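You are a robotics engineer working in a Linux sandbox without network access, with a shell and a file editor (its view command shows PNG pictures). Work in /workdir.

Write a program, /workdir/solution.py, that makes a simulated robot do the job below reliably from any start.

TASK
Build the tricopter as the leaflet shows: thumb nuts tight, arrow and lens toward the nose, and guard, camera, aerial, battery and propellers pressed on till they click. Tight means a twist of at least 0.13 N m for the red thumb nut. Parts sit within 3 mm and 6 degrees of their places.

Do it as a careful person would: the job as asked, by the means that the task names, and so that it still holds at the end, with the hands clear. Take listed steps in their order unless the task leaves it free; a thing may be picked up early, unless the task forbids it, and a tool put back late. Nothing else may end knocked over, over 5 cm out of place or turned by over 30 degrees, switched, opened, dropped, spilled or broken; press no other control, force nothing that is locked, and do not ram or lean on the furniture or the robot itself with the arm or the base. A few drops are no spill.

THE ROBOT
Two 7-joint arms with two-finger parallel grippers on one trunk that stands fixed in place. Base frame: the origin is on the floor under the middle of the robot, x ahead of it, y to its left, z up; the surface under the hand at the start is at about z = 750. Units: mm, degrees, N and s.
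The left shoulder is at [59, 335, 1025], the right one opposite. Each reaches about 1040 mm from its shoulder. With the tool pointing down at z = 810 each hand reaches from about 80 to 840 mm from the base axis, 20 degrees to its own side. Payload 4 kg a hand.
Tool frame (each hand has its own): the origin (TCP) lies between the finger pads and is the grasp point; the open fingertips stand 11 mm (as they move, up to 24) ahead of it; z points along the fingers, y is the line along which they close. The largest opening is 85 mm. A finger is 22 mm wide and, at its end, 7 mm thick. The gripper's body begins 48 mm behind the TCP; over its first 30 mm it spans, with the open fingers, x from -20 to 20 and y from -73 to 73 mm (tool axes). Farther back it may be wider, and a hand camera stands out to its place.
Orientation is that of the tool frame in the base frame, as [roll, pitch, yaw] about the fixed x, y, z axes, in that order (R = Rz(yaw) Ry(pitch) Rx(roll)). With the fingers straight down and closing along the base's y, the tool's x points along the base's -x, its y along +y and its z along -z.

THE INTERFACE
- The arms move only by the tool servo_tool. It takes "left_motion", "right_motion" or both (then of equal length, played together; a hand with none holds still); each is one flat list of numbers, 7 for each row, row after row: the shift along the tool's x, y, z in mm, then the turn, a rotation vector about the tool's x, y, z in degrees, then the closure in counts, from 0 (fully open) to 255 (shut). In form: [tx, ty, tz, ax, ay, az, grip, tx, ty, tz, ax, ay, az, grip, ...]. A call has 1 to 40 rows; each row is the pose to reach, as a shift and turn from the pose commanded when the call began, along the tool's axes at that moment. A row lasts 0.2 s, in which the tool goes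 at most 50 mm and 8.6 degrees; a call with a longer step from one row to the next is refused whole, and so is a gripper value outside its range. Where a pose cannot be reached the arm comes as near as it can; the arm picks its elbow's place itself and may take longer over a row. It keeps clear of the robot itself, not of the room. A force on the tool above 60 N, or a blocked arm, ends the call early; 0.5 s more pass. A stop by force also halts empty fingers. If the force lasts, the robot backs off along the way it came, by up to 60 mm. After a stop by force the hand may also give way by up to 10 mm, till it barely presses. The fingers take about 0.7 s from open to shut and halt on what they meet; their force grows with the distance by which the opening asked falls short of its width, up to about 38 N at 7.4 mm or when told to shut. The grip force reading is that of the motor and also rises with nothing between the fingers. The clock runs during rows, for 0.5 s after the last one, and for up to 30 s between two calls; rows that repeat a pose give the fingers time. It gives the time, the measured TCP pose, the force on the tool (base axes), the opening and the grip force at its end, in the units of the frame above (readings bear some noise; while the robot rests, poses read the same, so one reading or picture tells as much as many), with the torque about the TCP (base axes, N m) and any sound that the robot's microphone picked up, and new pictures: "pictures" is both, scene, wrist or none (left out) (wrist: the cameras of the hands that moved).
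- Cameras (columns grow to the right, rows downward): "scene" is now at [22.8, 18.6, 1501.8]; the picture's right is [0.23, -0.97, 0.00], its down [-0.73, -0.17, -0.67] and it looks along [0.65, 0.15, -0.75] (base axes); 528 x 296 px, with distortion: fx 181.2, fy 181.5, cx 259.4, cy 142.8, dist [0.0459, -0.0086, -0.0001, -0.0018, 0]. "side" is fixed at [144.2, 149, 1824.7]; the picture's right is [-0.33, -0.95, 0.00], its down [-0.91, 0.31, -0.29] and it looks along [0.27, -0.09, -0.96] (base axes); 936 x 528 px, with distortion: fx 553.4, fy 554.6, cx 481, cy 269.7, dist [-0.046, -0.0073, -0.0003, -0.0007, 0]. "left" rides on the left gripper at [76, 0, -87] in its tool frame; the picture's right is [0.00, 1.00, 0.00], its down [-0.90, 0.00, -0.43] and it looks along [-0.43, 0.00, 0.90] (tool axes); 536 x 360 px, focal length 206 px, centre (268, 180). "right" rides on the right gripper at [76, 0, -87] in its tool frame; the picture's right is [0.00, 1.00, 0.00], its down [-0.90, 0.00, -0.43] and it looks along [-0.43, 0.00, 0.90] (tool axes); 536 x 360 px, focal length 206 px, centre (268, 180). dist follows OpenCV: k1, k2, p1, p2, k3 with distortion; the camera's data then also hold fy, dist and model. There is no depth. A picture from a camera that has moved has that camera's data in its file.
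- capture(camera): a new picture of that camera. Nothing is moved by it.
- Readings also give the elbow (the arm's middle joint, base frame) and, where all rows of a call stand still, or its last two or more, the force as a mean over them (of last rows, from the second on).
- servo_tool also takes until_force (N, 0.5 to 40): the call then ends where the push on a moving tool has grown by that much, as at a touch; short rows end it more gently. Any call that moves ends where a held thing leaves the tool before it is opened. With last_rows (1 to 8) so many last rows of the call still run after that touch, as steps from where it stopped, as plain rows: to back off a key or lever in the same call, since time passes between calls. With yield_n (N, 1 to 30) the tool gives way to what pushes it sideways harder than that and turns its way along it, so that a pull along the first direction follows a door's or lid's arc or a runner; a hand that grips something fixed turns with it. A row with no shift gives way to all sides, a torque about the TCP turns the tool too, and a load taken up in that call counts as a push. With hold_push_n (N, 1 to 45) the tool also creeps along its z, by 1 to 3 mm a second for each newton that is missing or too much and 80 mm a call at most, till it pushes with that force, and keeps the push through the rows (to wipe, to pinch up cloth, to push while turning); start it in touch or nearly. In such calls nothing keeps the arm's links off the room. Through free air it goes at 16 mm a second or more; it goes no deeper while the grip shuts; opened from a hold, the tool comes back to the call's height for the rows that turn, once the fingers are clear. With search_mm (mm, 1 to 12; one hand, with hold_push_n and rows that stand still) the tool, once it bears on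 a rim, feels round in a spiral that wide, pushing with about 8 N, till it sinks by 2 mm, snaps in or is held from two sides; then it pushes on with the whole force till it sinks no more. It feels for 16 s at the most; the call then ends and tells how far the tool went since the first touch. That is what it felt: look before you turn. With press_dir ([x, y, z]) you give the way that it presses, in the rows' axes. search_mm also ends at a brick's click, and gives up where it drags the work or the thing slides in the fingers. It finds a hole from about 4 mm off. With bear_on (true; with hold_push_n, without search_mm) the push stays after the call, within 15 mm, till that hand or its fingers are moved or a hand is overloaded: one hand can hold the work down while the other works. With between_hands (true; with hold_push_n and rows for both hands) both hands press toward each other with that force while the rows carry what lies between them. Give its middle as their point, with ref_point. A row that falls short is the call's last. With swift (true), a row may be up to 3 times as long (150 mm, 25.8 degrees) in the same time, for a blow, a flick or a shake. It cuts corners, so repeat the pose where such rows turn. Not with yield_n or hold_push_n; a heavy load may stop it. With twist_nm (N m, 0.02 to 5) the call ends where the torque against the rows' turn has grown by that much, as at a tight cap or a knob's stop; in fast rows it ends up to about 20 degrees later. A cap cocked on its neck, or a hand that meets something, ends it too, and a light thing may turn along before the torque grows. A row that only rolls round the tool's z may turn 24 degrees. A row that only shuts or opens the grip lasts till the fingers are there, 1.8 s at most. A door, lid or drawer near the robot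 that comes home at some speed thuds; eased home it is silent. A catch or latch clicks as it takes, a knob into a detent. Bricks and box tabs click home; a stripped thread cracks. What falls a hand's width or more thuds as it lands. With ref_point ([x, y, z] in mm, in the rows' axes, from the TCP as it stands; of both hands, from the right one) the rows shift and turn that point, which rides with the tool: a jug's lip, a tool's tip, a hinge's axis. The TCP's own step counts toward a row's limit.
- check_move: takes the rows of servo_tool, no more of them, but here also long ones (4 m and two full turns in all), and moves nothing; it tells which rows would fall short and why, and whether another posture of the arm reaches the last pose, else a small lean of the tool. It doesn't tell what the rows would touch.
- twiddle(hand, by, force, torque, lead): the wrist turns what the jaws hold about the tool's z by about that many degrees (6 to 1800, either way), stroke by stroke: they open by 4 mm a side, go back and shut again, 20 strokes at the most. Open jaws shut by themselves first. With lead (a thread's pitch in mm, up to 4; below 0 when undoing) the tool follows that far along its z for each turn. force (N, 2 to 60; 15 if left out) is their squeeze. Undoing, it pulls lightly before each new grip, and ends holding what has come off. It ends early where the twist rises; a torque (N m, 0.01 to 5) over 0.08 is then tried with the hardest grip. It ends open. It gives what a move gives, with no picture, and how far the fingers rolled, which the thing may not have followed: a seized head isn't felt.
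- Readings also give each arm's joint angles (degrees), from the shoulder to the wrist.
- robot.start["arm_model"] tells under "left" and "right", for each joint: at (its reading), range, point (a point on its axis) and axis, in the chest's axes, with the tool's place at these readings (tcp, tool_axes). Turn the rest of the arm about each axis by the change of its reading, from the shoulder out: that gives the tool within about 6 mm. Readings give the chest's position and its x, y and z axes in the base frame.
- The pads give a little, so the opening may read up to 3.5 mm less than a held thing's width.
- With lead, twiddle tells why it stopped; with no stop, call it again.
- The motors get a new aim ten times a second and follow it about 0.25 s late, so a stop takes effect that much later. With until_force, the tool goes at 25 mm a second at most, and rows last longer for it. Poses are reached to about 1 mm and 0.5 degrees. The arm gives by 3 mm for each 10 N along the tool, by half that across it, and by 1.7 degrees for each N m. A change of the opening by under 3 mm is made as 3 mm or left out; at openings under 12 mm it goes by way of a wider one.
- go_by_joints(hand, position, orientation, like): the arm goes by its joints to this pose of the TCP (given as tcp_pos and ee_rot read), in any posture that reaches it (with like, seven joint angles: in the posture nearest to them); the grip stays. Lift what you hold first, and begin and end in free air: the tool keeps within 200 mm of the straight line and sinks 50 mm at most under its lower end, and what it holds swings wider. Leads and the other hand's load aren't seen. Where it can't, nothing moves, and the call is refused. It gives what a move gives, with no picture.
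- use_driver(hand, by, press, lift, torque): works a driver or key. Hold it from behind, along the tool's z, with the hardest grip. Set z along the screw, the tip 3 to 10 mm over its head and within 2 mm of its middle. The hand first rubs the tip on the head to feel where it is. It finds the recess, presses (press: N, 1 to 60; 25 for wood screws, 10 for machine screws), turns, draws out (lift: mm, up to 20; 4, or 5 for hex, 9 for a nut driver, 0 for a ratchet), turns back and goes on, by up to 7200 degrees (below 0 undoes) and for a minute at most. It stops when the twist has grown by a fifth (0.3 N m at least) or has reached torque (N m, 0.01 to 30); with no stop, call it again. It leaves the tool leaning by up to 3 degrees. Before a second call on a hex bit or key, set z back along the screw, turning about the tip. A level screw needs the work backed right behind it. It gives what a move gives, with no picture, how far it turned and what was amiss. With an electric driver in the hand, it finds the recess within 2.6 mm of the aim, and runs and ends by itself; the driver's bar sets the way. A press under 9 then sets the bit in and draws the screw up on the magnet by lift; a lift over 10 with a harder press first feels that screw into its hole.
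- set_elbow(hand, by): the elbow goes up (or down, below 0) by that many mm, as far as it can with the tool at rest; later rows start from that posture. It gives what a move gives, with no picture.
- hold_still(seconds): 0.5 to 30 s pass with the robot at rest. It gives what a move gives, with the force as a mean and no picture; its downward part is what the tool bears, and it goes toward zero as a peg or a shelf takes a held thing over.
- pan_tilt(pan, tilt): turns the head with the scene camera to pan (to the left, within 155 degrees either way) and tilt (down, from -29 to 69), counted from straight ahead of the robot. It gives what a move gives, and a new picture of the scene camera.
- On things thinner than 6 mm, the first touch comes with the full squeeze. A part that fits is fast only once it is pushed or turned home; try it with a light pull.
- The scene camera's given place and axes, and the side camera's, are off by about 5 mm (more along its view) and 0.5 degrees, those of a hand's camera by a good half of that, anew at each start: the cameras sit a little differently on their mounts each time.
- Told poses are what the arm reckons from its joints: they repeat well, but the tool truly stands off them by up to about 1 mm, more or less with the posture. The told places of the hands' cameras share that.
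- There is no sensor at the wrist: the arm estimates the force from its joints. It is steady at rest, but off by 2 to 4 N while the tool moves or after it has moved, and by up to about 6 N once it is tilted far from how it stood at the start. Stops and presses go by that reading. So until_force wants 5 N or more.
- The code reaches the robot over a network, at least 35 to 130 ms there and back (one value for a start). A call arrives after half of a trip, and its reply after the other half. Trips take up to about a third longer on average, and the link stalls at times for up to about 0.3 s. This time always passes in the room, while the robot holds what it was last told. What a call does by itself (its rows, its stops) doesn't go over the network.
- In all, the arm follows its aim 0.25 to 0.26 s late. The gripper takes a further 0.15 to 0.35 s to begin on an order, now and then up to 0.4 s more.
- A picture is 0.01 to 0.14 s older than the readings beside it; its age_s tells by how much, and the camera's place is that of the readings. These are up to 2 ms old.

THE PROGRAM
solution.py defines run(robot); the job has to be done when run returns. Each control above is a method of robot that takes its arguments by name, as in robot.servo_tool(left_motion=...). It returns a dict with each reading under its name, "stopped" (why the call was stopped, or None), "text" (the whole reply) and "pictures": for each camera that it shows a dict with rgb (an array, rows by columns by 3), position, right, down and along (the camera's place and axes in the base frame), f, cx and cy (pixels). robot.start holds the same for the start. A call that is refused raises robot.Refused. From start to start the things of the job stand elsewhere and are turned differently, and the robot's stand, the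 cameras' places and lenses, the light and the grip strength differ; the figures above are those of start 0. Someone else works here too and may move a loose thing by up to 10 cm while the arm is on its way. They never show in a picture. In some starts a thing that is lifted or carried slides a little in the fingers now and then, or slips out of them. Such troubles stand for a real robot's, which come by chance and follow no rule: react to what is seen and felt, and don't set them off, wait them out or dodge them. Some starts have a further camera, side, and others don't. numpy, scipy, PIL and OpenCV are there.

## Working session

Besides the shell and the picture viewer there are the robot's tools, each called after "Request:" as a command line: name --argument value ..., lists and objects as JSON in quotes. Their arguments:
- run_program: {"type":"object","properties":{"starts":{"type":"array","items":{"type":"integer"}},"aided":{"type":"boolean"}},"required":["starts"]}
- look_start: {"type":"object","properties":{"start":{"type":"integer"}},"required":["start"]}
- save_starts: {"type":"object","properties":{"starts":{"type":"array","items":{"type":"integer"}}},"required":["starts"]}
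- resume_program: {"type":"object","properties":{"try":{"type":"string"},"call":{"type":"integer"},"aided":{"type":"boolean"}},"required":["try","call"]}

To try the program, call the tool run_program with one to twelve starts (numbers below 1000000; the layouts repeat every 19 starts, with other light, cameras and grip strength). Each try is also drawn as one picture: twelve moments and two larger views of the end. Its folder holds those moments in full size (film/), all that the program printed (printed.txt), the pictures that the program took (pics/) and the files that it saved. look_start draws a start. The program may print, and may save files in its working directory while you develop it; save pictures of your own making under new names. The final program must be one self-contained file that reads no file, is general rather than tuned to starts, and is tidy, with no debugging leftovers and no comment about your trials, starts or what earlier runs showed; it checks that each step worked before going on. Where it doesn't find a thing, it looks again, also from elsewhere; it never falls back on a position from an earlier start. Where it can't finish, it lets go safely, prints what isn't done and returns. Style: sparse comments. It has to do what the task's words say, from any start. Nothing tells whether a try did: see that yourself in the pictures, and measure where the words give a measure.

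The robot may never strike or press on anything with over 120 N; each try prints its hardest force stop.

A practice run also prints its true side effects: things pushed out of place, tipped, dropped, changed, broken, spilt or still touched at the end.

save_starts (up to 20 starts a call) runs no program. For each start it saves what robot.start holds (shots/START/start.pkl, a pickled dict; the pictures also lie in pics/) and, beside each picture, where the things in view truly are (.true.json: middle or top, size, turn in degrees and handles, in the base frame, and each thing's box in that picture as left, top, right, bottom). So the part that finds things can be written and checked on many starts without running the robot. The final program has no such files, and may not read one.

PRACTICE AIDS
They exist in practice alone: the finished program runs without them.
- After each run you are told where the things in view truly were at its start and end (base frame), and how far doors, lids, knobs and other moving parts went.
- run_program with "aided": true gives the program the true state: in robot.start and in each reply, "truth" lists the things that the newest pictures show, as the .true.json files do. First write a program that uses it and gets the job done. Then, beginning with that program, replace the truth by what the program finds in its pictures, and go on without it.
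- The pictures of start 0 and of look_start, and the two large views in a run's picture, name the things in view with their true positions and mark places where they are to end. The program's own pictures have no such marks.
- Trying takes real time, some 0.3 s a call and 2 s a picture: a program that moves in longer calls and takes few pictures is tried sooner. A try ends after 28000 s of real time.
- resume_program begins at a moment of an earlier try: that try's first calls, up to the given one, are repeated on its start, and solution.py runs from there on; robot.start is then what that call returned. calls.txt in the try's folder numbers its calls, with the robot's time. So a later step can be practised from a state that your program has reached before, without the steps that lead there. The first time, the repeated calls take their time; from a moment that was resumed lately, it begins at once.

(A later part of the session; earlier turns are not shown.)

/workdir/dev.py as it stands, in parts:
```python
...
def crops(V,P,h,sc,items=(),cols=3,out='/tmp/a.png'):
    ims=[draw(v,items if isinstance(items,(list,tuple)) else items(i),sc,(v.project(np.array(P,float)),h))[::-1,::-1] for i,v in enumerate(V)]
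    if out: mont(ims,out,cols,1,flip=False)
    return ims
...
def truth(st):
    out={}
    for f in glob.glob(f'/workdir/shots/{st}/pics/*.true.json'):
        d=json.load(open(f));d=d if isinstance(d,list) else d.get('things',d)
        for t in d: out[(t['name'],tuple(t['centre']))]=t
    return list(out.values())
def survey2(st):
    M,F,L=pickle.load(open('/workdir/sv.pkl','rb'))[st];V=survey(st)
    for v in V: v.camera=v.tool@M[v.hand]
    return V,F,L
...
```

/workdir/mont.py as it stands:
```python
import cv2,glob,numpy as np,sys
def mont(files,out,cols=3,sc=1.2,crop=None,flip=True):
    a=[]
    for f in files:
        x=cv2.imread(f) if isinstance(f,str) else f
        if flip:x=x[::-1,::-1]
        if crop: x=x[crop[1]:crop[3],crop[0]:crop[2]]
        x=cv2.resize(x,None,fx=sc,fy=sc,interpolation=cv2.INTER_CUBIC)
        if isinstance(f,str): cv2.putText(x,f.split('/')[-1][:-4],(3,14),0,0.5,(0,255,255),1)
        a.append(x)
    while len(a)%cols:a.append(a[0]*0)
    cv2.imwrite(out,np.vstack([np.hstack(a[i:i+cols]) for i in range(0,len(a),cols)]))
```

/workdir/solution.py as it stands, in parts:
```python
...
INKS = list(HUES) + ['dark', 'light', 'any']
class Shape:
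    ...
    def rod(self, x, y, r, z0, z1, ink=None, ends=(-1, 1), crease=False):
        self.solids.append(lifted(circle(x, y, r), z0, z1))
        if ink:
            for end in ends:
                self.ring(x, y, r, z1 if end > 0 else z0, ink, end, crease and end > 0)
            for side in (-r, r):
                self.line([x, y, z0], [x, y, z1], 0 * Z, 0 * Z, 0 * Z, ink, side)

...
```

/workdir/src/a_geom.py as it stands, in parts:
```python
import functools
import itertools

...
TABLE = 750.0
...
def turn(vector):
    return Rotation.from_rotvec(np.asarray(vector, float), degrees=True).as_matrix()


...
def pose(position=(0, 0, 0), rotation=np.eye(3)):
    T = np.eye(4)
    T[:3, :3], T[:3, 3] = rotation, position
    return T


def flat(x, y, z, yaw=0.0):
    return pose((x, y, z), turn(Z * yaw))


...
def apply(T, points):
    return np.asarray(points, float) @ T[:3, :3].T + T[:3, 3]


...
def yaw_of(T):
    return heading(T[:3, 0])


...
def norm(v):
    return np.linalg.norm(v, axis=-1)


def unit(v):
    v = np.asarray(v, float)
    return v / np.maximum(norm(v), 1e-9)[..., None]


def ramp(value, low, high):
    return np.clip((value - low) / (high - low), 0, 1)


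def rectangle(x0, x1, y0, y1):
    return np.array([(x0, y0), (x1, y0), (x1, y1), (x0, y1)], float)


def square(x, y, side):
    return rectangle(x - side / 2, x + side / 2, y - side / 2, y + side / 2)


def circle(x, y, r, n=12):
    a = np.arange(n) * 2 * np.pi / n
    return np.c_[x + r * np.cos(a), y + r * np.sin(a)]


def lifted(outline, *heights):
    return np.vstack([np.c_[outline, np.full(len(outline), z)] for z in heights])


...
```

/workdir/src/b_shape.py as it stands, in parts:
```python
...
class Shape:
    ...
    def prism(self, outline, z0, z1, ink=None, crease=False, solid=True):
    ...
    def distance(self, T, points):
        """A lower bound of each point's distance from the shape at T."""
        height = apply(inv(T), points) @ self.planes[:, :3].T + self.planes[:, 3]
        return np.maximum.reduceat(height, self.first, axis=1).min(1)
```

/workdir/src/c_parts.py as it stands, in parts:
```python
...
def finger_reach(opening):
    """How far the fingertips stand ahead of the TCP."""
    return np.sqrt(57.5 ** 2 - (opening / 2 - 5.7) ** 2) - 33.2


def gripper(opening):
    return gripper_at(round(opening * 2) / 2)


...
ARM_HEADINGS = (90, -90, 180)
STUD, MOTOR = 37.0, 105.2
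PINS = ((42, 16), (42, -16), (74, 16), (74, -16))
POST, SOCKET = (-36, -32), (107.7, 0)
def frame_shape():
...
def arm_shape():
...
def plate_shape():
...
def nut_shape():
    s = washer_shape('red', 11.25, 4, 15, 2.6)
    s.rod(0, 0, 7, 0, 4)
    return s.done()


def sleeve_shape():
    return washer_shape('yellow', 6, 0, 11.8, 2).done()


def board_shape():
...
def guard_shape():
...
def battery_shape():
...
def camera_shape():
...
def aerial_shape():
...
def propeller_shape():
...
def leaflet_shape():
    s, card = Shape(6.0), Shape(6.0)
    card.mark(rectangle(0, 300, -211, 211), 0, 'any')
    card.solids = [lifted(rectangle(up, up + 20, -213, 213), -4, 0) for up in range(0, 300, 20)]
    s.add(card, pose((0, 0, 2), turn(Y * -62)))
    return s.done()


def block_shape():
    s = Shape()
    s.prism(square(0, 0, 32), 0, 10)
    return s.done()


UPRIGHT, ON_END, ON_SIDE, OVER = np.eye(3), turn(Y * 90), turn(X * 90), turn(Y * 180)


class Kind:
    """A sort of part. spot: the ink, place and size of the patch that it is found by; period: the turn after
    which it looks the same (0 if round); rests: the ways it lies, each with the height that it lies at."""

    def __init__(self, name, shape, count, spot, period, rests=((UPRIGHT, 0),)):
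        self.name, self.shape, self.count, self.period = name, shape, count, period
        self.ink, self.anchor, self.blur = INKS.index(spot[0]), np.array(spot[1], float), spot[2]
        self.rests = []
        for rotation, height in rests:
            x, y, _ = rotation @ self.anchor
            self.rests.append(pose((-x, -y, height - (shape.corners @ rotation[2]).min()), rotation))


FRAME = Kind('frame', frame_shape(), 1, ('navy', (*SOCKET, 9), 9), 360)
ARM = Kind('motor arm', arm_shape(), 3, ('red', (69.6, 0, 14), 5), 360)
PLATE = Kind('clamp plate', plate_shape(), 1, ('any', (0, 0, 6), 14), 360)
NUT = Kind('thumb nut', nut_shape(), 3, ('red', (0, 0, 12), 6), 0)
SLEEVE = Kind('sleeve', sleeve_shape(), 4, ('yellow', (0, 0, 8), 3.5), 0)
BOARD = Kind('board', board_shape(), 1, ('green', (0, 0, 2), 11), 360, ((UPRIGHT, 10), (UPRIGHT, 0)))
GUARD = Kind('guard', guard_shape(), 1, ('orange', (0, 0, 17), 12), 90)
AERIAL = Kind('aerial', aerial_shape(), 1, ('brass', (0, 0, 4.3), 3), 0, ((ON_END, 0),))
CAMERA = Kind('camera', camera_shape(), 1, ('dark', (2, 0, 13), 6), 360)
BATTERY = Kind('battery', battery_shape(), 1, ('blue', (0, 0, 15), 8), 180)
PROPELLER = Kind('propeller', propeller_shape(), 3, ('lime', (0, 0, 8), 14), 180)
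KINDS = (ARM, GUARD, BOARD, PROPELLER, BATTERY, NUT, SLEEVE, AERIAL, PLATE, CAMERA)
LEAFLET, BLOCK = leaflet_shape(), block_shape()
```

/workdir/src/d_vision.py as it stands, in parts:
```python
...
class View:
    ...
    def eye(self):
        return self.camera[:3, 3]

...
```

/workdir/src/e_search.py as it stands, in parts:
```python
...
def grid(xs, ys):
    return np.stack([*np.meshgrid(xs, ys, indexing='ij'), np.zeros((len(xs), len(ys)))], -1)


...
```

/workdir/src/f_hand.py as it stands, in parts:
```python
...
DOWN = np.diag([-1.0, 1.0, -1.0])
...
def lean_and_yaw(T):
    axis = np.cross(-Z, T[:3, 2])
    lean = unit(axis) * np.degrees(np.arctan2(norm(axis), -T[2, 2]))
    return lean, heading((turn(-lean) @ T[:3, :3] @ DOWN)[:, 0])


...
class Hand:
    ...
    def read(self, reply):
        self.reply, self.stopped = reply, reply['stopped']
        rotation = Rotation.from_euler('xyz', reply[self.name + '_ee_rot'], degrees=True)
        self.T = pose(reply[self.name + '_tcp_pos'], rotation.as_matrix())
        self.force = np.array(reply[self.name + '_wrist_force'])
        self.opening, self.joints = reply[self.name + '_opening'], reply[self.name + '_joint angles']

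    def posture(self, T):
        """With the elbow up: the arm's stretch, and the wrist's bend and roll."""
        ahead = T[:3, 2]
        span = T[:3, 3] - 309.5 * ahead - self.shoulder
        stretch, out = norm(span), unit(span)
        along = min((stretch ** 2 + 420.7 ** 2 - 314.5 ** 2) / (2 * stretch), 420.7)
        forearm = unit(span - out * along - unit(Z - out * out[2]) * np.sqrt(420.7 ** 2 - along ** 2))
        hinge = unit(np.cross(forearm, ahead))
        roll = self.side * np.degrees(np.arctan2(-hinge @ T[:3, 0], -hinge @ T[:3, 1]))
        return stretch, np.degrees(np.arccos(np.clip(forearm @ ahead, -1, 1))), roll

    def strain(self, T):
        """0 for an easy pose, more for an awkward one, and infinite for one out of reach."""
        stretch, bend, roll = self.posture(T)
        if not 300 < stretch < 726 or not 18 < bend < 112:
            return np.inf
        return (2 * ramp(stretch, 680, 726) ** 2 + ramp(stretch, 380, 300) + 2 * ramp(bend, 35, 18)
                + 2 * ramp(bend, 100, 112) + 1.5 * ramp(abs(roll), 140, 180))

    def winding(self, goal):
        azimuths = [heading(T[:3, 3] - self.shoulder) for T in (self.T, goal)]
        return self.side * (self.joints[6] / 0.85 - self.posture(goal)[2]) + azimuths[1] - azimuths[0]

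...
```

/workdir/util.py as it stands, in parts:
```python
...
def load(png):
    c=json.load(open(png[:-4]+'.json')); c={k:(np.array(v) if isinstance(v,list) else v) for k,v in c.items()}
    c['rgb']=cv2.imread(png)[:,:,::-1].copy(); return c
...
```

```bash
cd /workdir && python - <<'E'
import json
L=json.load(open('runs/004_start0/log.json'))
print([(l['tag'],l.get('hand')) for l in L][::1][:200])
E
ls runs/003_start0/pics | head -40; cat runs/003_start0/solution.py | head -60
```

```text
[('grip0', 'left'), ('grip60', 'left'), ('grip110', 'left'), ('grip150', 'left'), ('grip190', 'left'), ('grip220', 'left'), ('grip255', 'left'), ('grip0', 'left'), ('frame', 'left'), ('frame', 'left'), ('frame', 'left'), ('frame', 'left'), ('frame', 'left'), ('frame', 'left'), ('frame', 'left'), ('frame', 'left'), ('frame', 'left'), ('frame', 'left'), ('frame', 'left'), ('frame', 'left'), ('frame', 'left'), ('frame', 'left'), ('frame', 'left'), ('frame', 'left'), ('arm', 'left'), ('arm', 'left'), ('arm', 'left'), ('arm', 'left'), ('arm', 'left'), ('arm', 'left'), ('plate', 'left'), ('plate', 'left'), ('plate', 'left'), ('plate', 'left'), ('plate', 'left'), ('plate', 'left'), ('nut', 'left'), ('nut', 'left'), ('nut', 'left'), ('nut', 'left'), ('nut', 'left'), ('nut', 'left'), ('grip0', 'right'), ('grip60', 'right'), ('grip110', 'right'), ('grip150', 'right'), ('grip190', 'right'), ('grip220', 'right'), ('grip255', 'right'), ('grip0', 'right'), ('frame', 'right'), ('frame', 'right'), ('frame', 'right'), ('frame', 'right'), ('frame', 'right'), ('frame', 'right'), ('frame', 'right'), ('frame', 'right'), ('frame', 'right'), ('frame', 'right'), ('frame', 'right'), ('frame', 'right'), ('frame', 'right'), ('frame', 'right'), ('frame', 'right'), ('frame', 'right'), ('board', 'right'), ('board',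 'right'), ('board', 'right'), ('board', 'right'), ('board', 'right'), ('board', 'right'), ('guard', 'right'), ('guard', 'right'), ('guard', 'right'), ('guard', 'right'), ('guard', 'right'), ('guard', 'right'), ('batt', 'right'), ('batt', 'right'), ('batt', 'right'), ('batt', 'right'), ('batt', 'right'), ('batt', 'right'), ('aerial', 'right'), ('aerial', 'right'), ('aerial', 'right'), ('aerial', 'right'), ('aerial', 'right'), ('prop', 'right'), ('prop', 'right'), ('prop', 'right'), ('prop', 'right'), ('prop', 'right'), ('camera', 'right'), ('camera', 'right'), ('camera', 'right'), ('camera', 'right'), ('camera', 'right'), ('camera', 'right'), ('camera', 'right'), ('camera', 'right'), ('camera', 'right'), ('camera', 'right')]
000_left.json
000_left.png
000_right.json
000_right.png
000_scene.json
000_scene.png
000_side.json
000_side.png
002_left.json
002_left.png
003_left.json
003_left.png
004_left.json
004_left.png
006_left.json
006_left.png
007_left.json
007_left.png
008_left.json
008_left.png
009_left.json
009_left.png
010_left.json
010_left.png
012_left.json
012_left.png
013_left.json
013_left.png
014_left.json
014_left.png
015_left.json
015_left.png
019_left.json
019_left.png
021_left.json
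021_left.png
022_left.json
022_left.png
024_left.json
024_left.png
import numpy as np, cv2
from scipy.spatial.transform import Rotation as Rot
def rpy(a): return Rot.from_euler('xyz',a,degrees=True).as_matrix()
def rz(a): return Rot.from_euler('z',a,degrees=True).as_matrix()
def ry(a): return Rot.from_euler('y',a,degrees=True).as_matrix()
def rx(a): return Rot.from_euler('x',a,degrees=True).as_matrix()
DOWN=np.diag([-1.,1,-1])
def down(yaw=0,tilt=0): return rz(yaw)@ry(-tilt)@DOWN
CAM=np.array([76.,0,-87])
class Hand:
    def __init__(s,robot,name):
        s.robot=robot;s.name=name;s.grip=0;s.read(robot.start);s.p,s.R=s.mp.copy(),s.mR.copy()
    def read(s,r):
        s.r=r;n=s.name;s.mp=np.array(r[n+'_tcp_pos'],float);s.mR=rpy(r[n+'_ee_rot']);s.f=np.array(r[n+'_wrist_force']);s.tq=np.array(r[n+'_wrist_torque']);s.op=r[n+'_opening'];s.q=r[n+'_joint angles']
    def go(s,p=None,R=None,grip=None,step=45,turn=8,hold=0,**kw):
        p=s.p if p is None else np.array(p,float);R=s.R if R is None else R
        if grip is not None:s.grip=grip
        while True:
            d=s.R.T@(p-s.p);w=Rot.from_matrix(s.R.T@R).as_rotvec(degrees=True)
            n=max(1,int(np.ceil(max(np.linalg.norm(d)/step,np.linalg.norm(w)/turn))))
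            m=min(n,40-hold);rows=[]
            for i in list(range(1,m+1))+[m]*hold: rows+=[*(d*i/n),*(w*i/n),s.grip]
            r=s.robot.servo_tool(**{s.name+'_motion':[float(x) for x in rows]},**kw);s.read(r)
            s.p=s.p+s.R@d*m/n;s.R=s.R@Rot.from_rotvec(w*m/n,degrees=True).as_matrix()
            if r['stopped']:
                print('STOP',r['stopped']);s.p,s.R=s.mp.copy(),s.mR.copy();break
            if m==n:break
        return r
    def cam_to(s,c,R,**kw): return s.go(np.array(c)-R@CAM,R,**kw)
    def show(s,tag=''):
        print(tag,s.name,'t',s.r['t'],'p',s.mp,'err',(s.mp-s.p).round(2),Rot.from_matrix(s.mR@s.R.T).as_rotvec(degrees=True).round(2),'f',s.f,'tq',s.tq,'op',s.op,'q',s.q)
def run(robot):
    L=Hand(robot,'left');Rh=Hand(robot,'right')
    Rh.go([400,-380,1050],down())
    a=np.array([708,325,750.]);b=np.array([745,-102,750.]);t=np.array([838,335,1020.])
    ex=b-a;ey=t-a;n=np.cross(ex,ey);n/=np.linalg.norm(n);n*=-np.sign(n[0])
    print(n)
    for v in (0.75,0.47,0.2):
        for u in ((0.14,0.38,0.62,0.86) if v!=0.47 else (0.86,0.62,0.38,0.14)):
            P=a+u*ex+v*ey
            R=down(5,50 if v>0.3 else 45)
            al=R@np.array([-0.25,0,0.97])
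            c=P-al*135
            tip=c-R@CAM+R[:,2]*12
            print('clear',(tip-a)@n,tip)
            L.cam_to(c,R,pictures='wrist');L.show()
    L.go([520,25,950],down())
    T=robot.start['truth']
    print(T)
    L.go([450,330,1000],down())
    for h,p in ((L,[356,235]),(L,[564,321]),(L,[404,143]),(Rh,[640,-195]),(Rh,[562,-91]),(Rh,[781,-267]),(Rh,[425,-220]),(Rh,[370,-140])):
        if h is Rh: L.go([450,330,1000],down())
        for yaw,tl in ((0,-15),(0,35),(60,25),(-60,25)):
            R=down(yaw,tl)
            al=R@np.array([-0.35,0,0.93])
            c=np.array([*p,760])-al*145
            tcp=c-R@CAM
            if tcp[2]<815: c=c-al*(815-tcp[2])/-al[2]
            h.cam_to(c,R,pictures='wrist');h.show()
        h.go(h.p+[0,0,60],down())
```

```bash
cd /workdir && python - <<'E'
import glob,cv2,numpy as np
from mont import mont
f=sorted(glob.glob('runs/003_start0/pics/*_left.png'))[1:13]
ims=[cv2.imread(x) for x in f]
print(f)
mont([f[i] for i in (0,1,2,3,7,6,5,4,8,9,10,11)],'/tmp/a.png',4,0.9,flip=True)
E
```

```text
['runs/003_start0/pics/002_left.png', 'runs/003_start0/pics/003_left.png', 'runs/003_start0/pics/004_left.png', 'runs/003_start0/pics/006_left.png', 'runs/003_start0/pics/007_left.png', 'runs/003_start0/pics/008_left.png', 'runs/003_start0/pics/009_left.png', 'runs/003_start0/pics/010_left.png', 'runs/003_start0/pics/012_left.png', 'runs/003_start0/pics/013_left.png', 'runs/003_start0/pics/014_left.png', 'runs/003_start0/pics/015_left.png']
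```

View /tmp/a.png

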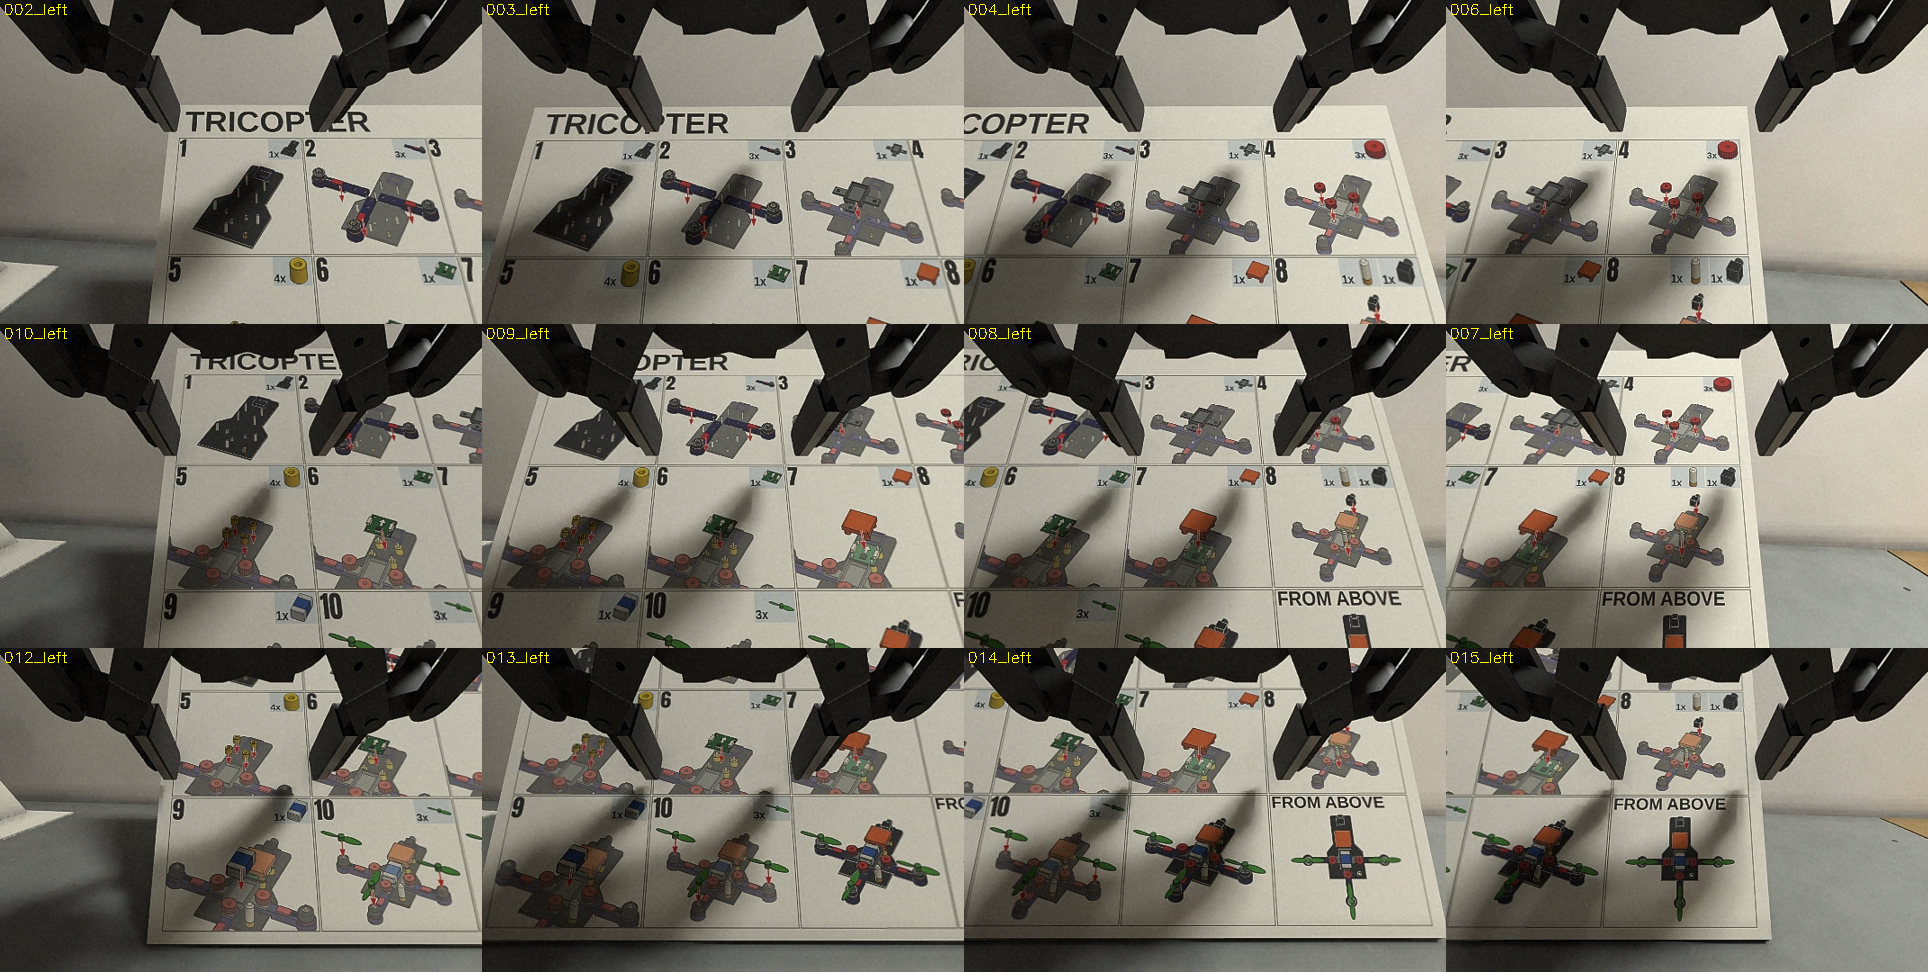

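```bash
cd /workdir && cat > t9.py <<'E'
exec(open('dev.py').read())
res=pickle.load(open('found.pkl','rb'));sv=pickle.load(open('sv.pkl','rb'))
for st in range(19):
    F=sv[st][1];out=[]
    for k in KINDS:
        for T,sc in res[st,k.name]:
            P=apply(T,k.shape.edges[:,:3])*[1,1,0]+[0,0,756]
            for a in ARM_HEADINGS:
                d=ARM.shape.distance(F@flat(0,0,0,a),P).min()
                if d<12:out.append((k.name,a,round(d)))
    print(st,out)
print(sorted({t['name'] for st in range(19) for t in truth(st)}))
V,F,L=survey2(7);B=res[7,'board'][0][0];print(F[:3,3],B[:3,3],yaw_of(B))
crops(V,B[:3,3],45,5,[(ARM.shape,F@flat(0,0,0,a)) for a in ARM_HEADINGS])
E
python t9.py
```

```text
0 [('propeller', 180, -5), ('thumb nut', -90, 7), ('sleeve', 90, -5)]
1 [('motor arm', 90, -5), ('thumb nut', 180, -1), ('sleeve', -90, -5)]
2 [('motor arm', 90, -5), ('propeller', 180, 11), ('propeller', -90, 11)]
3 [('motor arm', 90, -1), ('propeller', -90, -1)]
4 [('motor arm', 90, -5), ('motor arm', 180, 11), ('guard', -90, -2)]
5 [('propeller', 180, -5), ('thumb nut', 90, 11)]
6 [('propeller', 180, -5), ('thumb nut', 90, 3)]
7 [('motor arm', 90, 3), ('board', -90, -5), ('aerial', 180, -3)]
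8 [('motor arm', 90, -4), ('camera', 180, -5)]
9 [('propeller', -90, 5), ('sleeve', 90, 10)]
10 [('aerial', -90, -5)]
11 [('sleeve', -90, 4)]
12 [('propeller', 180, 1)]
13 [('motor arm', 90, 4), ('propeller', 180, -5), ('battery', -90, -3), ('thumb nut', 90, 6)]
14 [('sleeve', 90, -5)]
15 [('aerial', 180, 6)]
16 [('motor arm', 180, 9), ('sleeve', -90, 11)]
17 []
18 [('thumb nut', 180, 1), ('camera', -90, 6)]
['board guard', 'clamp plate', 'damper sleeve', 'flight battery', 'flight board', 'motor arm', 'red thumb nut', 'small camera', 'stub aerial']
[550.18  80.4  749.67] [568.19 -48.42 760.08] -20.786725768006512
```

View /tmp/a.png

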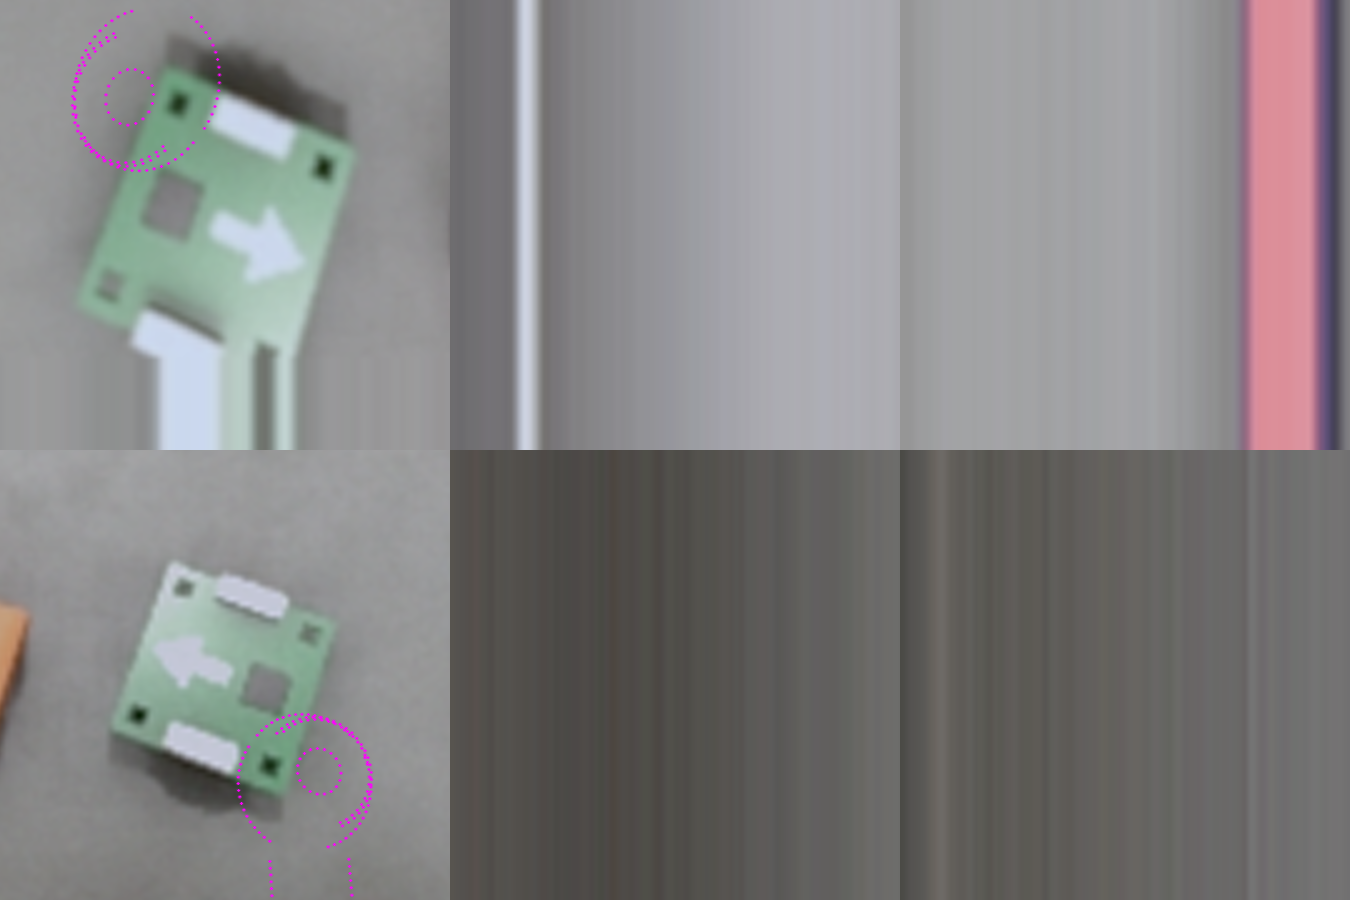

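```bash
cd /workdir && python - <<'E'
import re
p='src/c_parts.py';s=open(p).read()
a=s.index("UPRIGHT, ON_END, ON_SIDE, OVER =");
s=s[:a]+'''UPRIGHT, ON_END, ON_SIDE, OVER = np.eye(3), turn(Y * 90), turn(X * 90), turn(Y * 180)

# A way to grip a part: the width, the face (x0, x1, z0, z1) and the best x on it, in a frame whose y is the squeeze.
Hold = collections.namedtuple('Hold', 'width face aim frame', defaults=(0, np.eye(4)))


class Kind:
    """A sort of part. spot: the ink, place and size of the patch that it is found by; period: the turn after
    which it looks the same (0 if round); rests: the ways it lies, each with the height that it lies at."""

    def __init__(self, name, shape, count, spot, period, holds=(), rests=((UPRIGHT, 0),)):
        self.name, self.shape, self.count, self.period, self.holds = name, shape, count, period, holds
        self.ink, self.anchor, self.blur = INKS.index(spot[0]), np.array(spot[1], float), spot[2]
        self.turns = np.array([flat(0, 0, 0, yaw) for yaw in range(0, 360, period or 15)])
        self.rests = []
        for rotation, height in rests:
            x, y, _ = rotation @ self.anchor
            self.rests.append(pose((-x, -y, height - (shape.corners @ rotation[2]).min()), rotation))


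FRAME = Kind('frame', frame_shape(), 1, ('navy', (*SOCKET, 9), 9), 360)
ARM = Kind('motor arm', arm_shape(), 3, ('red', (69.6, 0, 14), 5), 360, [Hold(16, (42, 88, 0, 11), 63)])
PLATE = Kind('clamp plate', plate_shape(), 1, ('any', (0, 0, 6), 14), 360,
             [Hold(35.2, (-24, 30, 4, 12)), Hold(54.3, (-17, 17, 4, 12), 0, flat(2.95, 0, 0, 90))])
NUT = Kind('thumb nut', nut_shape(), 3, ('red', (0, 0, 12), 6), 0, [Hold(22.5, (0, 0, 4, 15))])
SLEEVE = Kind('sleeve', sleeve_shape(), 4, ('yellow', (0, 0, 8), 3.5), 0, [Hold(12, (0, 0, 0, 12))])
BOARD = Kind('board', board_shape(), 1, ('green', (0, 0, 2), 11), 360, [Hold(42, (-8, 8, 0, 8))],
             ((UPRIGHT, 10), (UPRIGHT, 0)))
GUARD = Kind('guard', guard_shape(), 1, ('orange', (0, 0, 17), 12), 90, [Hold(45.1, (-22, 22, 10.5, 18))])
AERIAL = Kind('aerial', aerial_shape(), 1, ('brass', (0, 0, 4.3), 3), 0, [Hold(13.2, (0, 0, 10, 34))],
              ((ON_END, 0), (UPRIGHT, 0)))
CAMERA = Kind('camera', camera_shape(), 1, ('dark', (2, 0, 13), 6), 360, [Hold(18.2, (-8, 8, 0, 20))])
BATTERY = Kind('battery', battery_shape(), 1, ('blue', (0, 0, 15), 8), 180, [Hold(27.4, (-22, 22, 0, 19))])
PROPELLER = Kind('propeller', propeller_shape(), 3, ('lime', (0, 0, 8), 14), 180, [Hold(12.8, (0, 0, 0, 12.5))])
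KINDS = (ARM, GUARD, BOARD, PROPELLER, BATTERY, NUT, SLEEVE, AERIAL, PLATE, CAMERA)
LEAFLET, BLOCK = leaflet_shape(), block_shape()
'''
s=s.replace("s.prism(square(0, 0, 32), 0, 10)","s.rod(0, 0, 15, 0, 10)")
open(p,'w').write(s)
p='src/a_geom.py';s=open(p).read()
s=s.replace("import functools\n","import collections\nimport functools\n")
open(p,'w').write(s)

p='src/f_hand.py';s=open(p).read()
a=s.index("    def posture(self, T):");b=s.index("    def winding(self")
s=s[:a]+'''    def posture(self, T):
        """With the elbow up: the arm's stretch, and the wrist's bend and roll, for one pose or many."""
        ahead = T[..., :3, 2]
        span = T[..., :3, 3] - 309.5 * ahead - self.shoulder
        stretch, out = norm(span), unit(span)
        along = np.minimum((stretch ** 2 + 420.7 ** 2 - 314.5 ** 2) / (2 * stretch), 420.7)[..., None]
        forearm = unit(span - out * along - unit(Z - out * out[..., 2:]) * np.sqrt(420.7 ** 2 - along ** 2))
        hinge = np.cross(ahead, forearm)
        roll = np.arctan2((hinge * T[..., :3, 0]).sum(-1), (hinge * T[..., :3, 1]).sum(-1))
        bend = np.arctan2(norm(hinge), (forearm * ahead).sum(-1))
        return stretch, np.degrees(bend), self.side * np.degrees(roll)

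    def strain(self, T):
        """0 for an easy pose, more for an awkward one, and infinite for one out of reach."""
        stretch, bend, roll = self.posture(T)
        strain = (2 * ramp(stretch, 670, 726) ** 2 + ramp(stretch, 380, 300) + 2 * ramp(bend, 35, 18)
                  + 2 * ramp(bend, 100, 112) + 1.5 * ramp(abs(roll), 130, 170))
        return np.where((300 < stretch) & (stretch < 726) & (18 < bend) & (bend < 112) & (abs(roll) < 170),
                        strain, np.inf)

'''+s[b:]
open(p,'w').write(s)
E
cat > src/g_plan.py <<'E'


# ---------------------------------------------------------------- planning

HOVER = 42.0
# Room to the side and below, and what it costs to have less.
MARGINS = ((0.5, 1.0, np.inf), (1.5, 1.3, 1.2), (3, 1.6, 0.6), (5, 1.9, 0.3), (10, 2.2, 0.15))
WRIST = (lifted(rectangle(35, 100, -45, 45), -78, -125), lifted(circle(0, 0, 48), -150, -340))


def surface_points(solids, pitch):
    points = []
    for solid in solids:
        for triangle in solid[ConvexHull(solid).simplices]:
            n = int(norm(triangle - np.roll(triangle, 1, 0)).max() / pitch) + 1
            points.append(np.array([(i, j, n - i - j) for i in range(n + 1) for j in range(n + 1 - i)]) @ triangle / n)
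    points = np.vstack(points)
    return points[np.unique(np.rint(points / pitch * 1.3), axis=0, return_index=True)[1]]


@functools.cache
def hand_points(opening):
    """Points all over the fingers, the gripper, its camera and the wrist."""
    solids = gripper(opening).solids
    return np.vstack([*solids, surface_points(solids[:4], 3), surface_points(solids[4:], 8), wrist_points()])


@functools.cache
def wrist_points():
    return surface_points(WRIST, 18)


@functools.cache
def part_points(kind):
    return np.vstack([kind.shape.corners, surface_points(kind.shape.solids, 3)])


class Relief:
    """Heights of all that stands on the table, by the millimetre, grown by each of the margins."""
    CORNER, SIZE = np.array([100, -750]), (1100, 1500)

    def __init__(self, things, unknown):
        height = np.full(self.SIZE, TABLE, np.float32)
        solids = [apply(T, solid) for shape, T, _ in things for solid in shape.solids]
        for solid in sorted(solids, key=lambda solid: solid[:, 2].max()):
            corners = np.int32(np.rint((solid[:, :2] - self.CORNER)[:, ::-1] * 8))
            cv2.fillConvexPoly(height, cv2.convexHull(corners), float(solid[:, 2].max()), shift=3)
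        layers = []
        for side, below, _ in MARGINS:
            disc = norm(grid(*[np.arange(-int(side), int(side) + 1)] * 2)) <= side
            layers.append(cv2.dilate(height, np.uint8(disc)) + below)
        self.height, self.layers = height, np.stack(layers + [np.float32(TABLE + 65 * unknown)], -1)

    def at(self, points):
        cells = np.clip(np.rint(points[..., :2] - self.CORNER).astype(int), 0, np.array(self.SIZE) - 1)
        return self.layers[cells[..., 0], cells[..., 1]]

    def cost(self, points):
        """What it costs to come straight down to these points (or to each set of them)."""
        short = (self.at(points) > points[..., 2:]).any(-2)
        return np.where(short, [cost for _, _, cost in MARGINS] + [0.3], 0).sum(-1)

    def lack(self, points):
        """How much higher the points must be to pass over everything with room to spare."""
        return (self.at(points)[..., -2:].max(-1) + 12 - points[..., 2]).max()


class Grasps:
    """All ways to grip a kind of part: the tool's poses in the part's frame, the widths, and how poor each is."""

    def __init__(self, kind):
        self.kind, found = kind, []
        for hold in kind.holds:
            x0, x1, z0, z1 = hold.face
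            face = grid(np.arange(x0, x1 + 0.1), np.arange(z0 + 0.25, z1, 0.5)).reshape(-1, 3)[:, [0, 2, 1]]
            for pitch in range(-180, 180, 15):
                R = turn(Y * pitch) @ DOWN
                tips = grid(hold.aim + np.arange(-12, 12.1, 3), np.arange(z0 - 6, z1 + 7, 2.0 if pitch else 1.0))
                tips = tips.reshape(-1, 3)[:, [0, 2, 1]]
                across, _, along = np.moveaxis((face - tips[:, None]) @ R, -1, 0)
                contact = ramp(np.minimum(11 - abs(across), -along), 0, 4) * (along > -30)
                total = contact.sum(1) + 1e-9
                firm = total / (min(x1 - x0 + 1, 16) * 2 * min(z1 - z0, 9))
                costs = (2 * ramp(firm, 1, 0) + 0.04 * abs(contact @ face[:, 0] / total - hold.aim)
                         + 0.06 * abs((contact * across).sum(1) / total) + 0.02 * abs(tips[:, 2] - (z0 + z1) / 2))
                for tip, cost in zip(tips[firm > 0.25], costs[firm > 0.25]):
                    T = hold.frame @ pose(tip - R[:, 2] * finger_reach(hold.width), R)
                    found += [(T @ flat(0, 0, 0, yaw), hold.width, cost) for yaw in (0, 180)[:1 + (kind.period == 360)]]
        self.poses, self.widths, self.costs = map(np.array, zip(*found))

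    @functools.cache
    def fits(self, index):
        """Whether the hand touches the part with its pads alone."""
        points = apply(self.poses[index], hand_points(self.widths[index] + 3))
        points = points[norm(points - self.kind.shape.centre) < self.kind.shape.radius + 1]
        return self.kind.shape.distance(np.eye(4), points).min() > 0.8


grasps_of = functools.cache(Grasps)


def pad_corners(widths):
    """The corners of the two fingertips, for each width."""
    corners = np.array([(x, side, y * side) for x in (-11, 0, 11) for side in (-1, 1) for y in (0, 7.5)])
    x, y, z = np.broadcast_arrays(corners[:, 0], corners[:, 1] * widths[:, None] / 2 + corners[:, 2],
                                  finger_reach(widths)[:, None])
    return np.stack([x, y, z], -1)


class Stand:
    """A part at one place, and what each grasp of it costs there. gap: how far each open finger is off the part."""

    def __init__(self, hands, kind, T, relief, gap, fitting=False):
        self.kind, self.T, self.relief, self.gap = kind, T, relief, gap
        self.grasps, self.known = grasps_of(kind), {}
        turned = T @ kind.turns
        upward = np.einsum('sj,gjk->gsk', turned[:, 2, :3], self.grasps.poses[:, :3, :3])
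        tilt = np.degrees(np.arccos(np.clip(-upward[..., 2], -1, 1)))
        g, s = np.nonzero((tilt < 63) & (abs(upward[..., 1]) < 0.12))
        tools = turned[s] @ self.grasps.poses[g]
        pads = np.einsum('nij,npj->npi', tools[:, :3, :3], pad_corners(self.grasps.widths[g])) + tools[:, None, :3, 3]
        tips = relief.cost(pads)
        g, s, tools, tips = (a[np.isfinite(tips)] for a in (g, s, tools, tips))
        own = (tilt[g, s] / 30) ** 2 * (0.8 if fitting else 0.4) + ramp(-tools[:, 2, 0], 0, 0.5) * (0.3 + fitting)
        if fitting and kind is NUT:
            own[norm(tools[:, :2, 3] - T[:2, 3]) + tilt[g, s] > 2] = np.inf
        above = tools + pose(Z * HOVER) - np.eye(4)
        self.turned, self.tips = turned, np.full(tilt.shape, np.inf)
        self.tips[g, s] = tips
        self.strain = np.full((len(hands), *tilt.shape), np.inf)
        self.strain[:, g, s] = [np.maximum(hand.strain(tools), hand.strain(above)) + own for hand in hands]
        self.bounds = (self.strain + self.tips).min(-1)

    def room(self, g, s):
        if (g, s) not in self.known:
            width = self.grasps.widths[g]
            points = np.r_[hand_points(width), hand_points(width + 2 * self.gap)]
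            self.known[g, s] = self.relief.cost(apply(self.turned[s] @ self.grasps.poses[g], points))
        return self.known[g, s]

    def best(self, h, g, limit):
        """The cost of grasp g for hand h, and the part's pose (of its like ones) that goes with it."""
        best, bounds = (np.inf, None), self.strain[h, g] + self.tips[g]
        for s in np.argsort(bounds):
            if bounds[s] >= min(best[0], limit):
                break
            best = min(best, (self.strain[h, g, s] + self.room(g, s), self.turned[s]), key=lambda item: item[0])
        return best


Move = collections.namedtuple('Move', 'cost hand grasp width start goal')


def best_move(hands, source, target, extra, limit=12.0):
    """The cheapest way to carry a part from one stand to another; extra is each hand's surcharge."""
    grasps, best = source.grasps, None
    own = grasps.costs + np.array(extra)[:, None]
    bounds = own + source.bounds + target.bounds
    for h, g in zip(*np.unravel_index(np.argsort(bounds, axis=None), bounds.shape)):
        if bounds[h, g] >= limit:
            break
        if not grasps.fits(g):
            continue
        late, goal = target.best(h, g, limit - own[h, g] - source.bounds[h, g])
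        early, start = source.best(h, g, limit - own[h, g] - late)
        if own[h, g] + early + late < limit:
            best = Move(own[h, g] + early + late, hands[h], grasps.poses[g], grasps.widths[g], start, goal)
            limit = best.cost - 0.05
    return best
E
cat > t10.py <<'E'
exec(open('dev.py').read())
res=pickle.load(open('found.pkl','rb'));sv=pickle.load(open('sv.pkl','rb'))
class Rb:
    def __init__(s,st):s.start=pickle.load(open(f'shots/{st}/start.pkl','rb'))
STEPS=[(ARM,[flat(0,0,0,a) for a in ARM_HEADINGS]),(PLATE,[flat(0,0,11.1)]),(NUT,[flat(0,0,15,a)@flat(STUD,0,0) for a in ARM_HEADINGS]),
(SLEEVE,[flat(x,y,3) for x,y in PINS]),(BOARD,[flat(58,0,14.8)]),(GUARD,[flat(58,0,16.7)]),(AERIAL,[flat(*POST,3)]),(CAMERA,[flat(*SOCKET,3)]),(BATTERY,[flat(2.95,0,14)]),(PROPELLER,[flat(0,0,28,a)@flat(MOTOR,0,0) for a in ARM_HEADINGS])]
for k in KINDS:
    t=time.time();print(k.name,len(grasps_of(k).poses),round(time.time()-t,2))
unk=np.zeros(Relief.SIZE)
for st in map(int,sys.argv[1:]):
    _,F,L=sv[st];rb=Rb(st);hands=[Hand(rb,n) for n in('left','right')]
    loose=[[k,T] for k in KINDS for T,_ in res[st,k.name]];fixed=[(FRAME.shape,F,1),(LEAFLET,L,1)]
    for kind,seats in STEPS:
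        for seat in seats:
            t=time.time();best=None
            tgt=Stand(hands,kind,F@seat,Relief(fixed,unk),2.5,True)
            for p in loose:
                if p[0] is kind:
                    src=Stand(hands,kind,p[1],Relief(fixed+[(k.shape,T,1) for k,T in loose if T is not p[1]],unk),4)
                    m=best_move(hands,src,tgt,(0,0),best[0].cost if best else 12)
                    if m:best=(m,p)
            if best:
                m,p=best;a,b=m.start@m.grasp,m.goal@m.grasp;tip=apply(m.grasp,[0,0,finger_reach(m.width)])
                print(st,kind.name,round(m.cost,1),m.hand.name,'tip',tip.round(1),m.width,'pick',a[:2,3].round(),round(np.degrees(np.arcsin(-a[2,0]))),round(lean_and_yaw(a)[1]),'place',round(np.degrees(np.arcsin(-b[2,0]))),round(lean_and_yaw(b)[1]),round(time.time()-t,1))
            else:
                p=[p for p in loose if p[0] is kind][0];print(st,kind.name,'NONE',p[1][:3,3],round(time.time()-t,1))
            loose=[q for q in loose if q is not p];fixed.append((kind.shape,F@seat,1))
E
python t10.py 17 0
```

```text
motor arm 3912 0.19
guard 1662 0.09
board 2226 0.07
propeller 1266 0.04
battery 2853 0.31
thumb nut 1135 0.03
sleeve 1241 0.04
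aerial 2135 0.06
clamp plate 6508 0.24
camera 4354 0.16
17 motor arm 1.1 right tip [66.  0.  3.] 16 pick [413. 103.] 0 -96 place 0 90 1.0
17 motor arm 1.1 left tip [66.  0.  3.] 16 pick [547. 177.] 0 37 place 0 90 0.5
17 motor arm 1.5 left tip [63.  0.  5.] 16 pick [502. 296.] 0 177 place 0 180 0.3
17 clamp plate 1.1 left tip [0. 0. 5.] 35.2 pick [669. 214.] 0 92 place 0 180 0.4
17 thumb nut 0.3 left tip [0. 0. 4.] 22.5 pick [ 383. -108.] 0 -150 place 0 90 0.8
17 thumb nut 0.3 right tip [0. 0. 4.] 22.5 pick [427. 202.] 0 -150 place 0 90 0.5
17 thumb nut 1.7 right tip [0. 0. 4.] 22.5 pick [ 727. -162.] 0 -150 place 0 180 0.3
17 sleeve 1.1 left tip [-3.  0.  2.] 12 pick [ 425. -166.] 0 0 place 0 180 1.0
17 sleeve 1.1 left tip [-3.  0.  2.] 12 pick [633. 141.] 0 -75 place 0 180 0.8
17 sleeve 0.9 right tip [0. 0. 2.] 12 pick [ 692. -393.] 0 -150 place 0 -150 0.5
17 sleeve 1.8 left tip [-6.  0.  6.] 12 pick [736.  83.] -15 120 place -15 75 0.4
17 board 1.6 right tip [0. 0. 2.] 42 pick [ 726. -233.] 0 147 place 0 180 0.4
17 guard 2.4 right tip [0.  0.  6.5] 45.1 pick [ 640. -330.] 0 130 place 0 180 0.5
17 aerial 7.3 right tip [-6.  0. 24.] 13.2 pick [711. -91.] -60 -141 place 30 90 0.7
17 camera 0.8 left tip [0. 0. 9.] 18.2 pick [ 503. -148.] 0 49 place 0 180 0.3
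17 battery 2.4 left tip [-12.   0.  12.] 27.4 pick [ 427. -231.] 0 -117 place 0 180 0.5
17 propeller 0.8 right tip [0. 0. 2.] 12.8 pick [ 588. -209.] 0 -60 place 0 -90 0.7
17 propeller 0.8 right tip [0. 0. 3.] 12.8 pick [ 548. -318.] 0 -146 place 0 90 0.4
17 propeller 2.4 right tip [0. 0. 2.] 12.8 pick [ 414. -339.] 0 76 place 0 180 0.3
0 motor arm 1.2 right tip [66.  0.  3.] 16 pick [316. 100.] 0 -90 place 0 90 0.7
0 motor arm 1.3 right tip [66.  0.  4.] 16 pick [354. 234.] 0 -104 place 0 -90 0.5
0 motor arm 2.2 left tip [63.  0.  5.] 16 pick [457. 320.] 0 100 place 0 -180 0.3
0 clamp plate 1.1 left tip [0. 0. 5.] 35.2 pick [572. 324.] 0 -162 place 0 -180 0.3
0 thumb nut 0.3 left tip [0. 0. 4.] 22.5 pick [509. 191.] 0 -147 place 0 -90 0.8
0 thumb nut 0.3 right tip [0. 0. 4.] 22.5 pick [405. 143.] 0 -149 place 0 -90 0.6
0 thumb nut 1.3 right tip [0. 0. 4.] 22.5 pick [ 499. -108.] 0 92 place 0 -180 0.4
0 sleeve 1.1 left tip [6. 0. 2.] 12 pick [556. 165.] 0 -150 place 0 30 0.9
0 sleeve 1.1 right tip [6. 0. 2.] 12 pick [ 588. -139.] 0 90 place 0 -15 0.8
0 sleeve 0.9 left tip [0. 0. 2.] 12 pick [425. -71.] 0 15 place 0 30 0.7
0 sleeve NONE [513.   134.73 750.49] 0.5
0 board 1.4 right tip [0. 0. 2.] 42 pick [ 640. -195.] 0 -159 place 0 -180 0.3
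0 guard 2.4 right tip [0.  0.  6.5] 45.1 pick [563. -91.] 0 110 place 0 -180 0.3
0 aerial 6.4 right tip [ 3.  0. 24.] 13.2 pick [ 427. -270.] 45 111 place -45 -90 0.6
0 camera NONE [ 783.62 -270.96  750.09] 0.3
0 battery 2.3 left tip [-12.   0.  12.] 27.4 pick [ 447. -192.] 0 -170 place 0 -180 0.8
0 propeller 0.8 left tip [0. 0. 3.] 12.8 pick [ 370. -138.] 0 75 place 0 -90 1.1
0 propeller 0.8 right tip [0. 0. 3.] 12.8 pick [ 539. -264.] 0 -177 place 0 -90 0.6
0 propeller 3.1 right tip [9. 0. 2.] 12.8 pick [384.  55.] 0 121 place 0 -180 0.3
```

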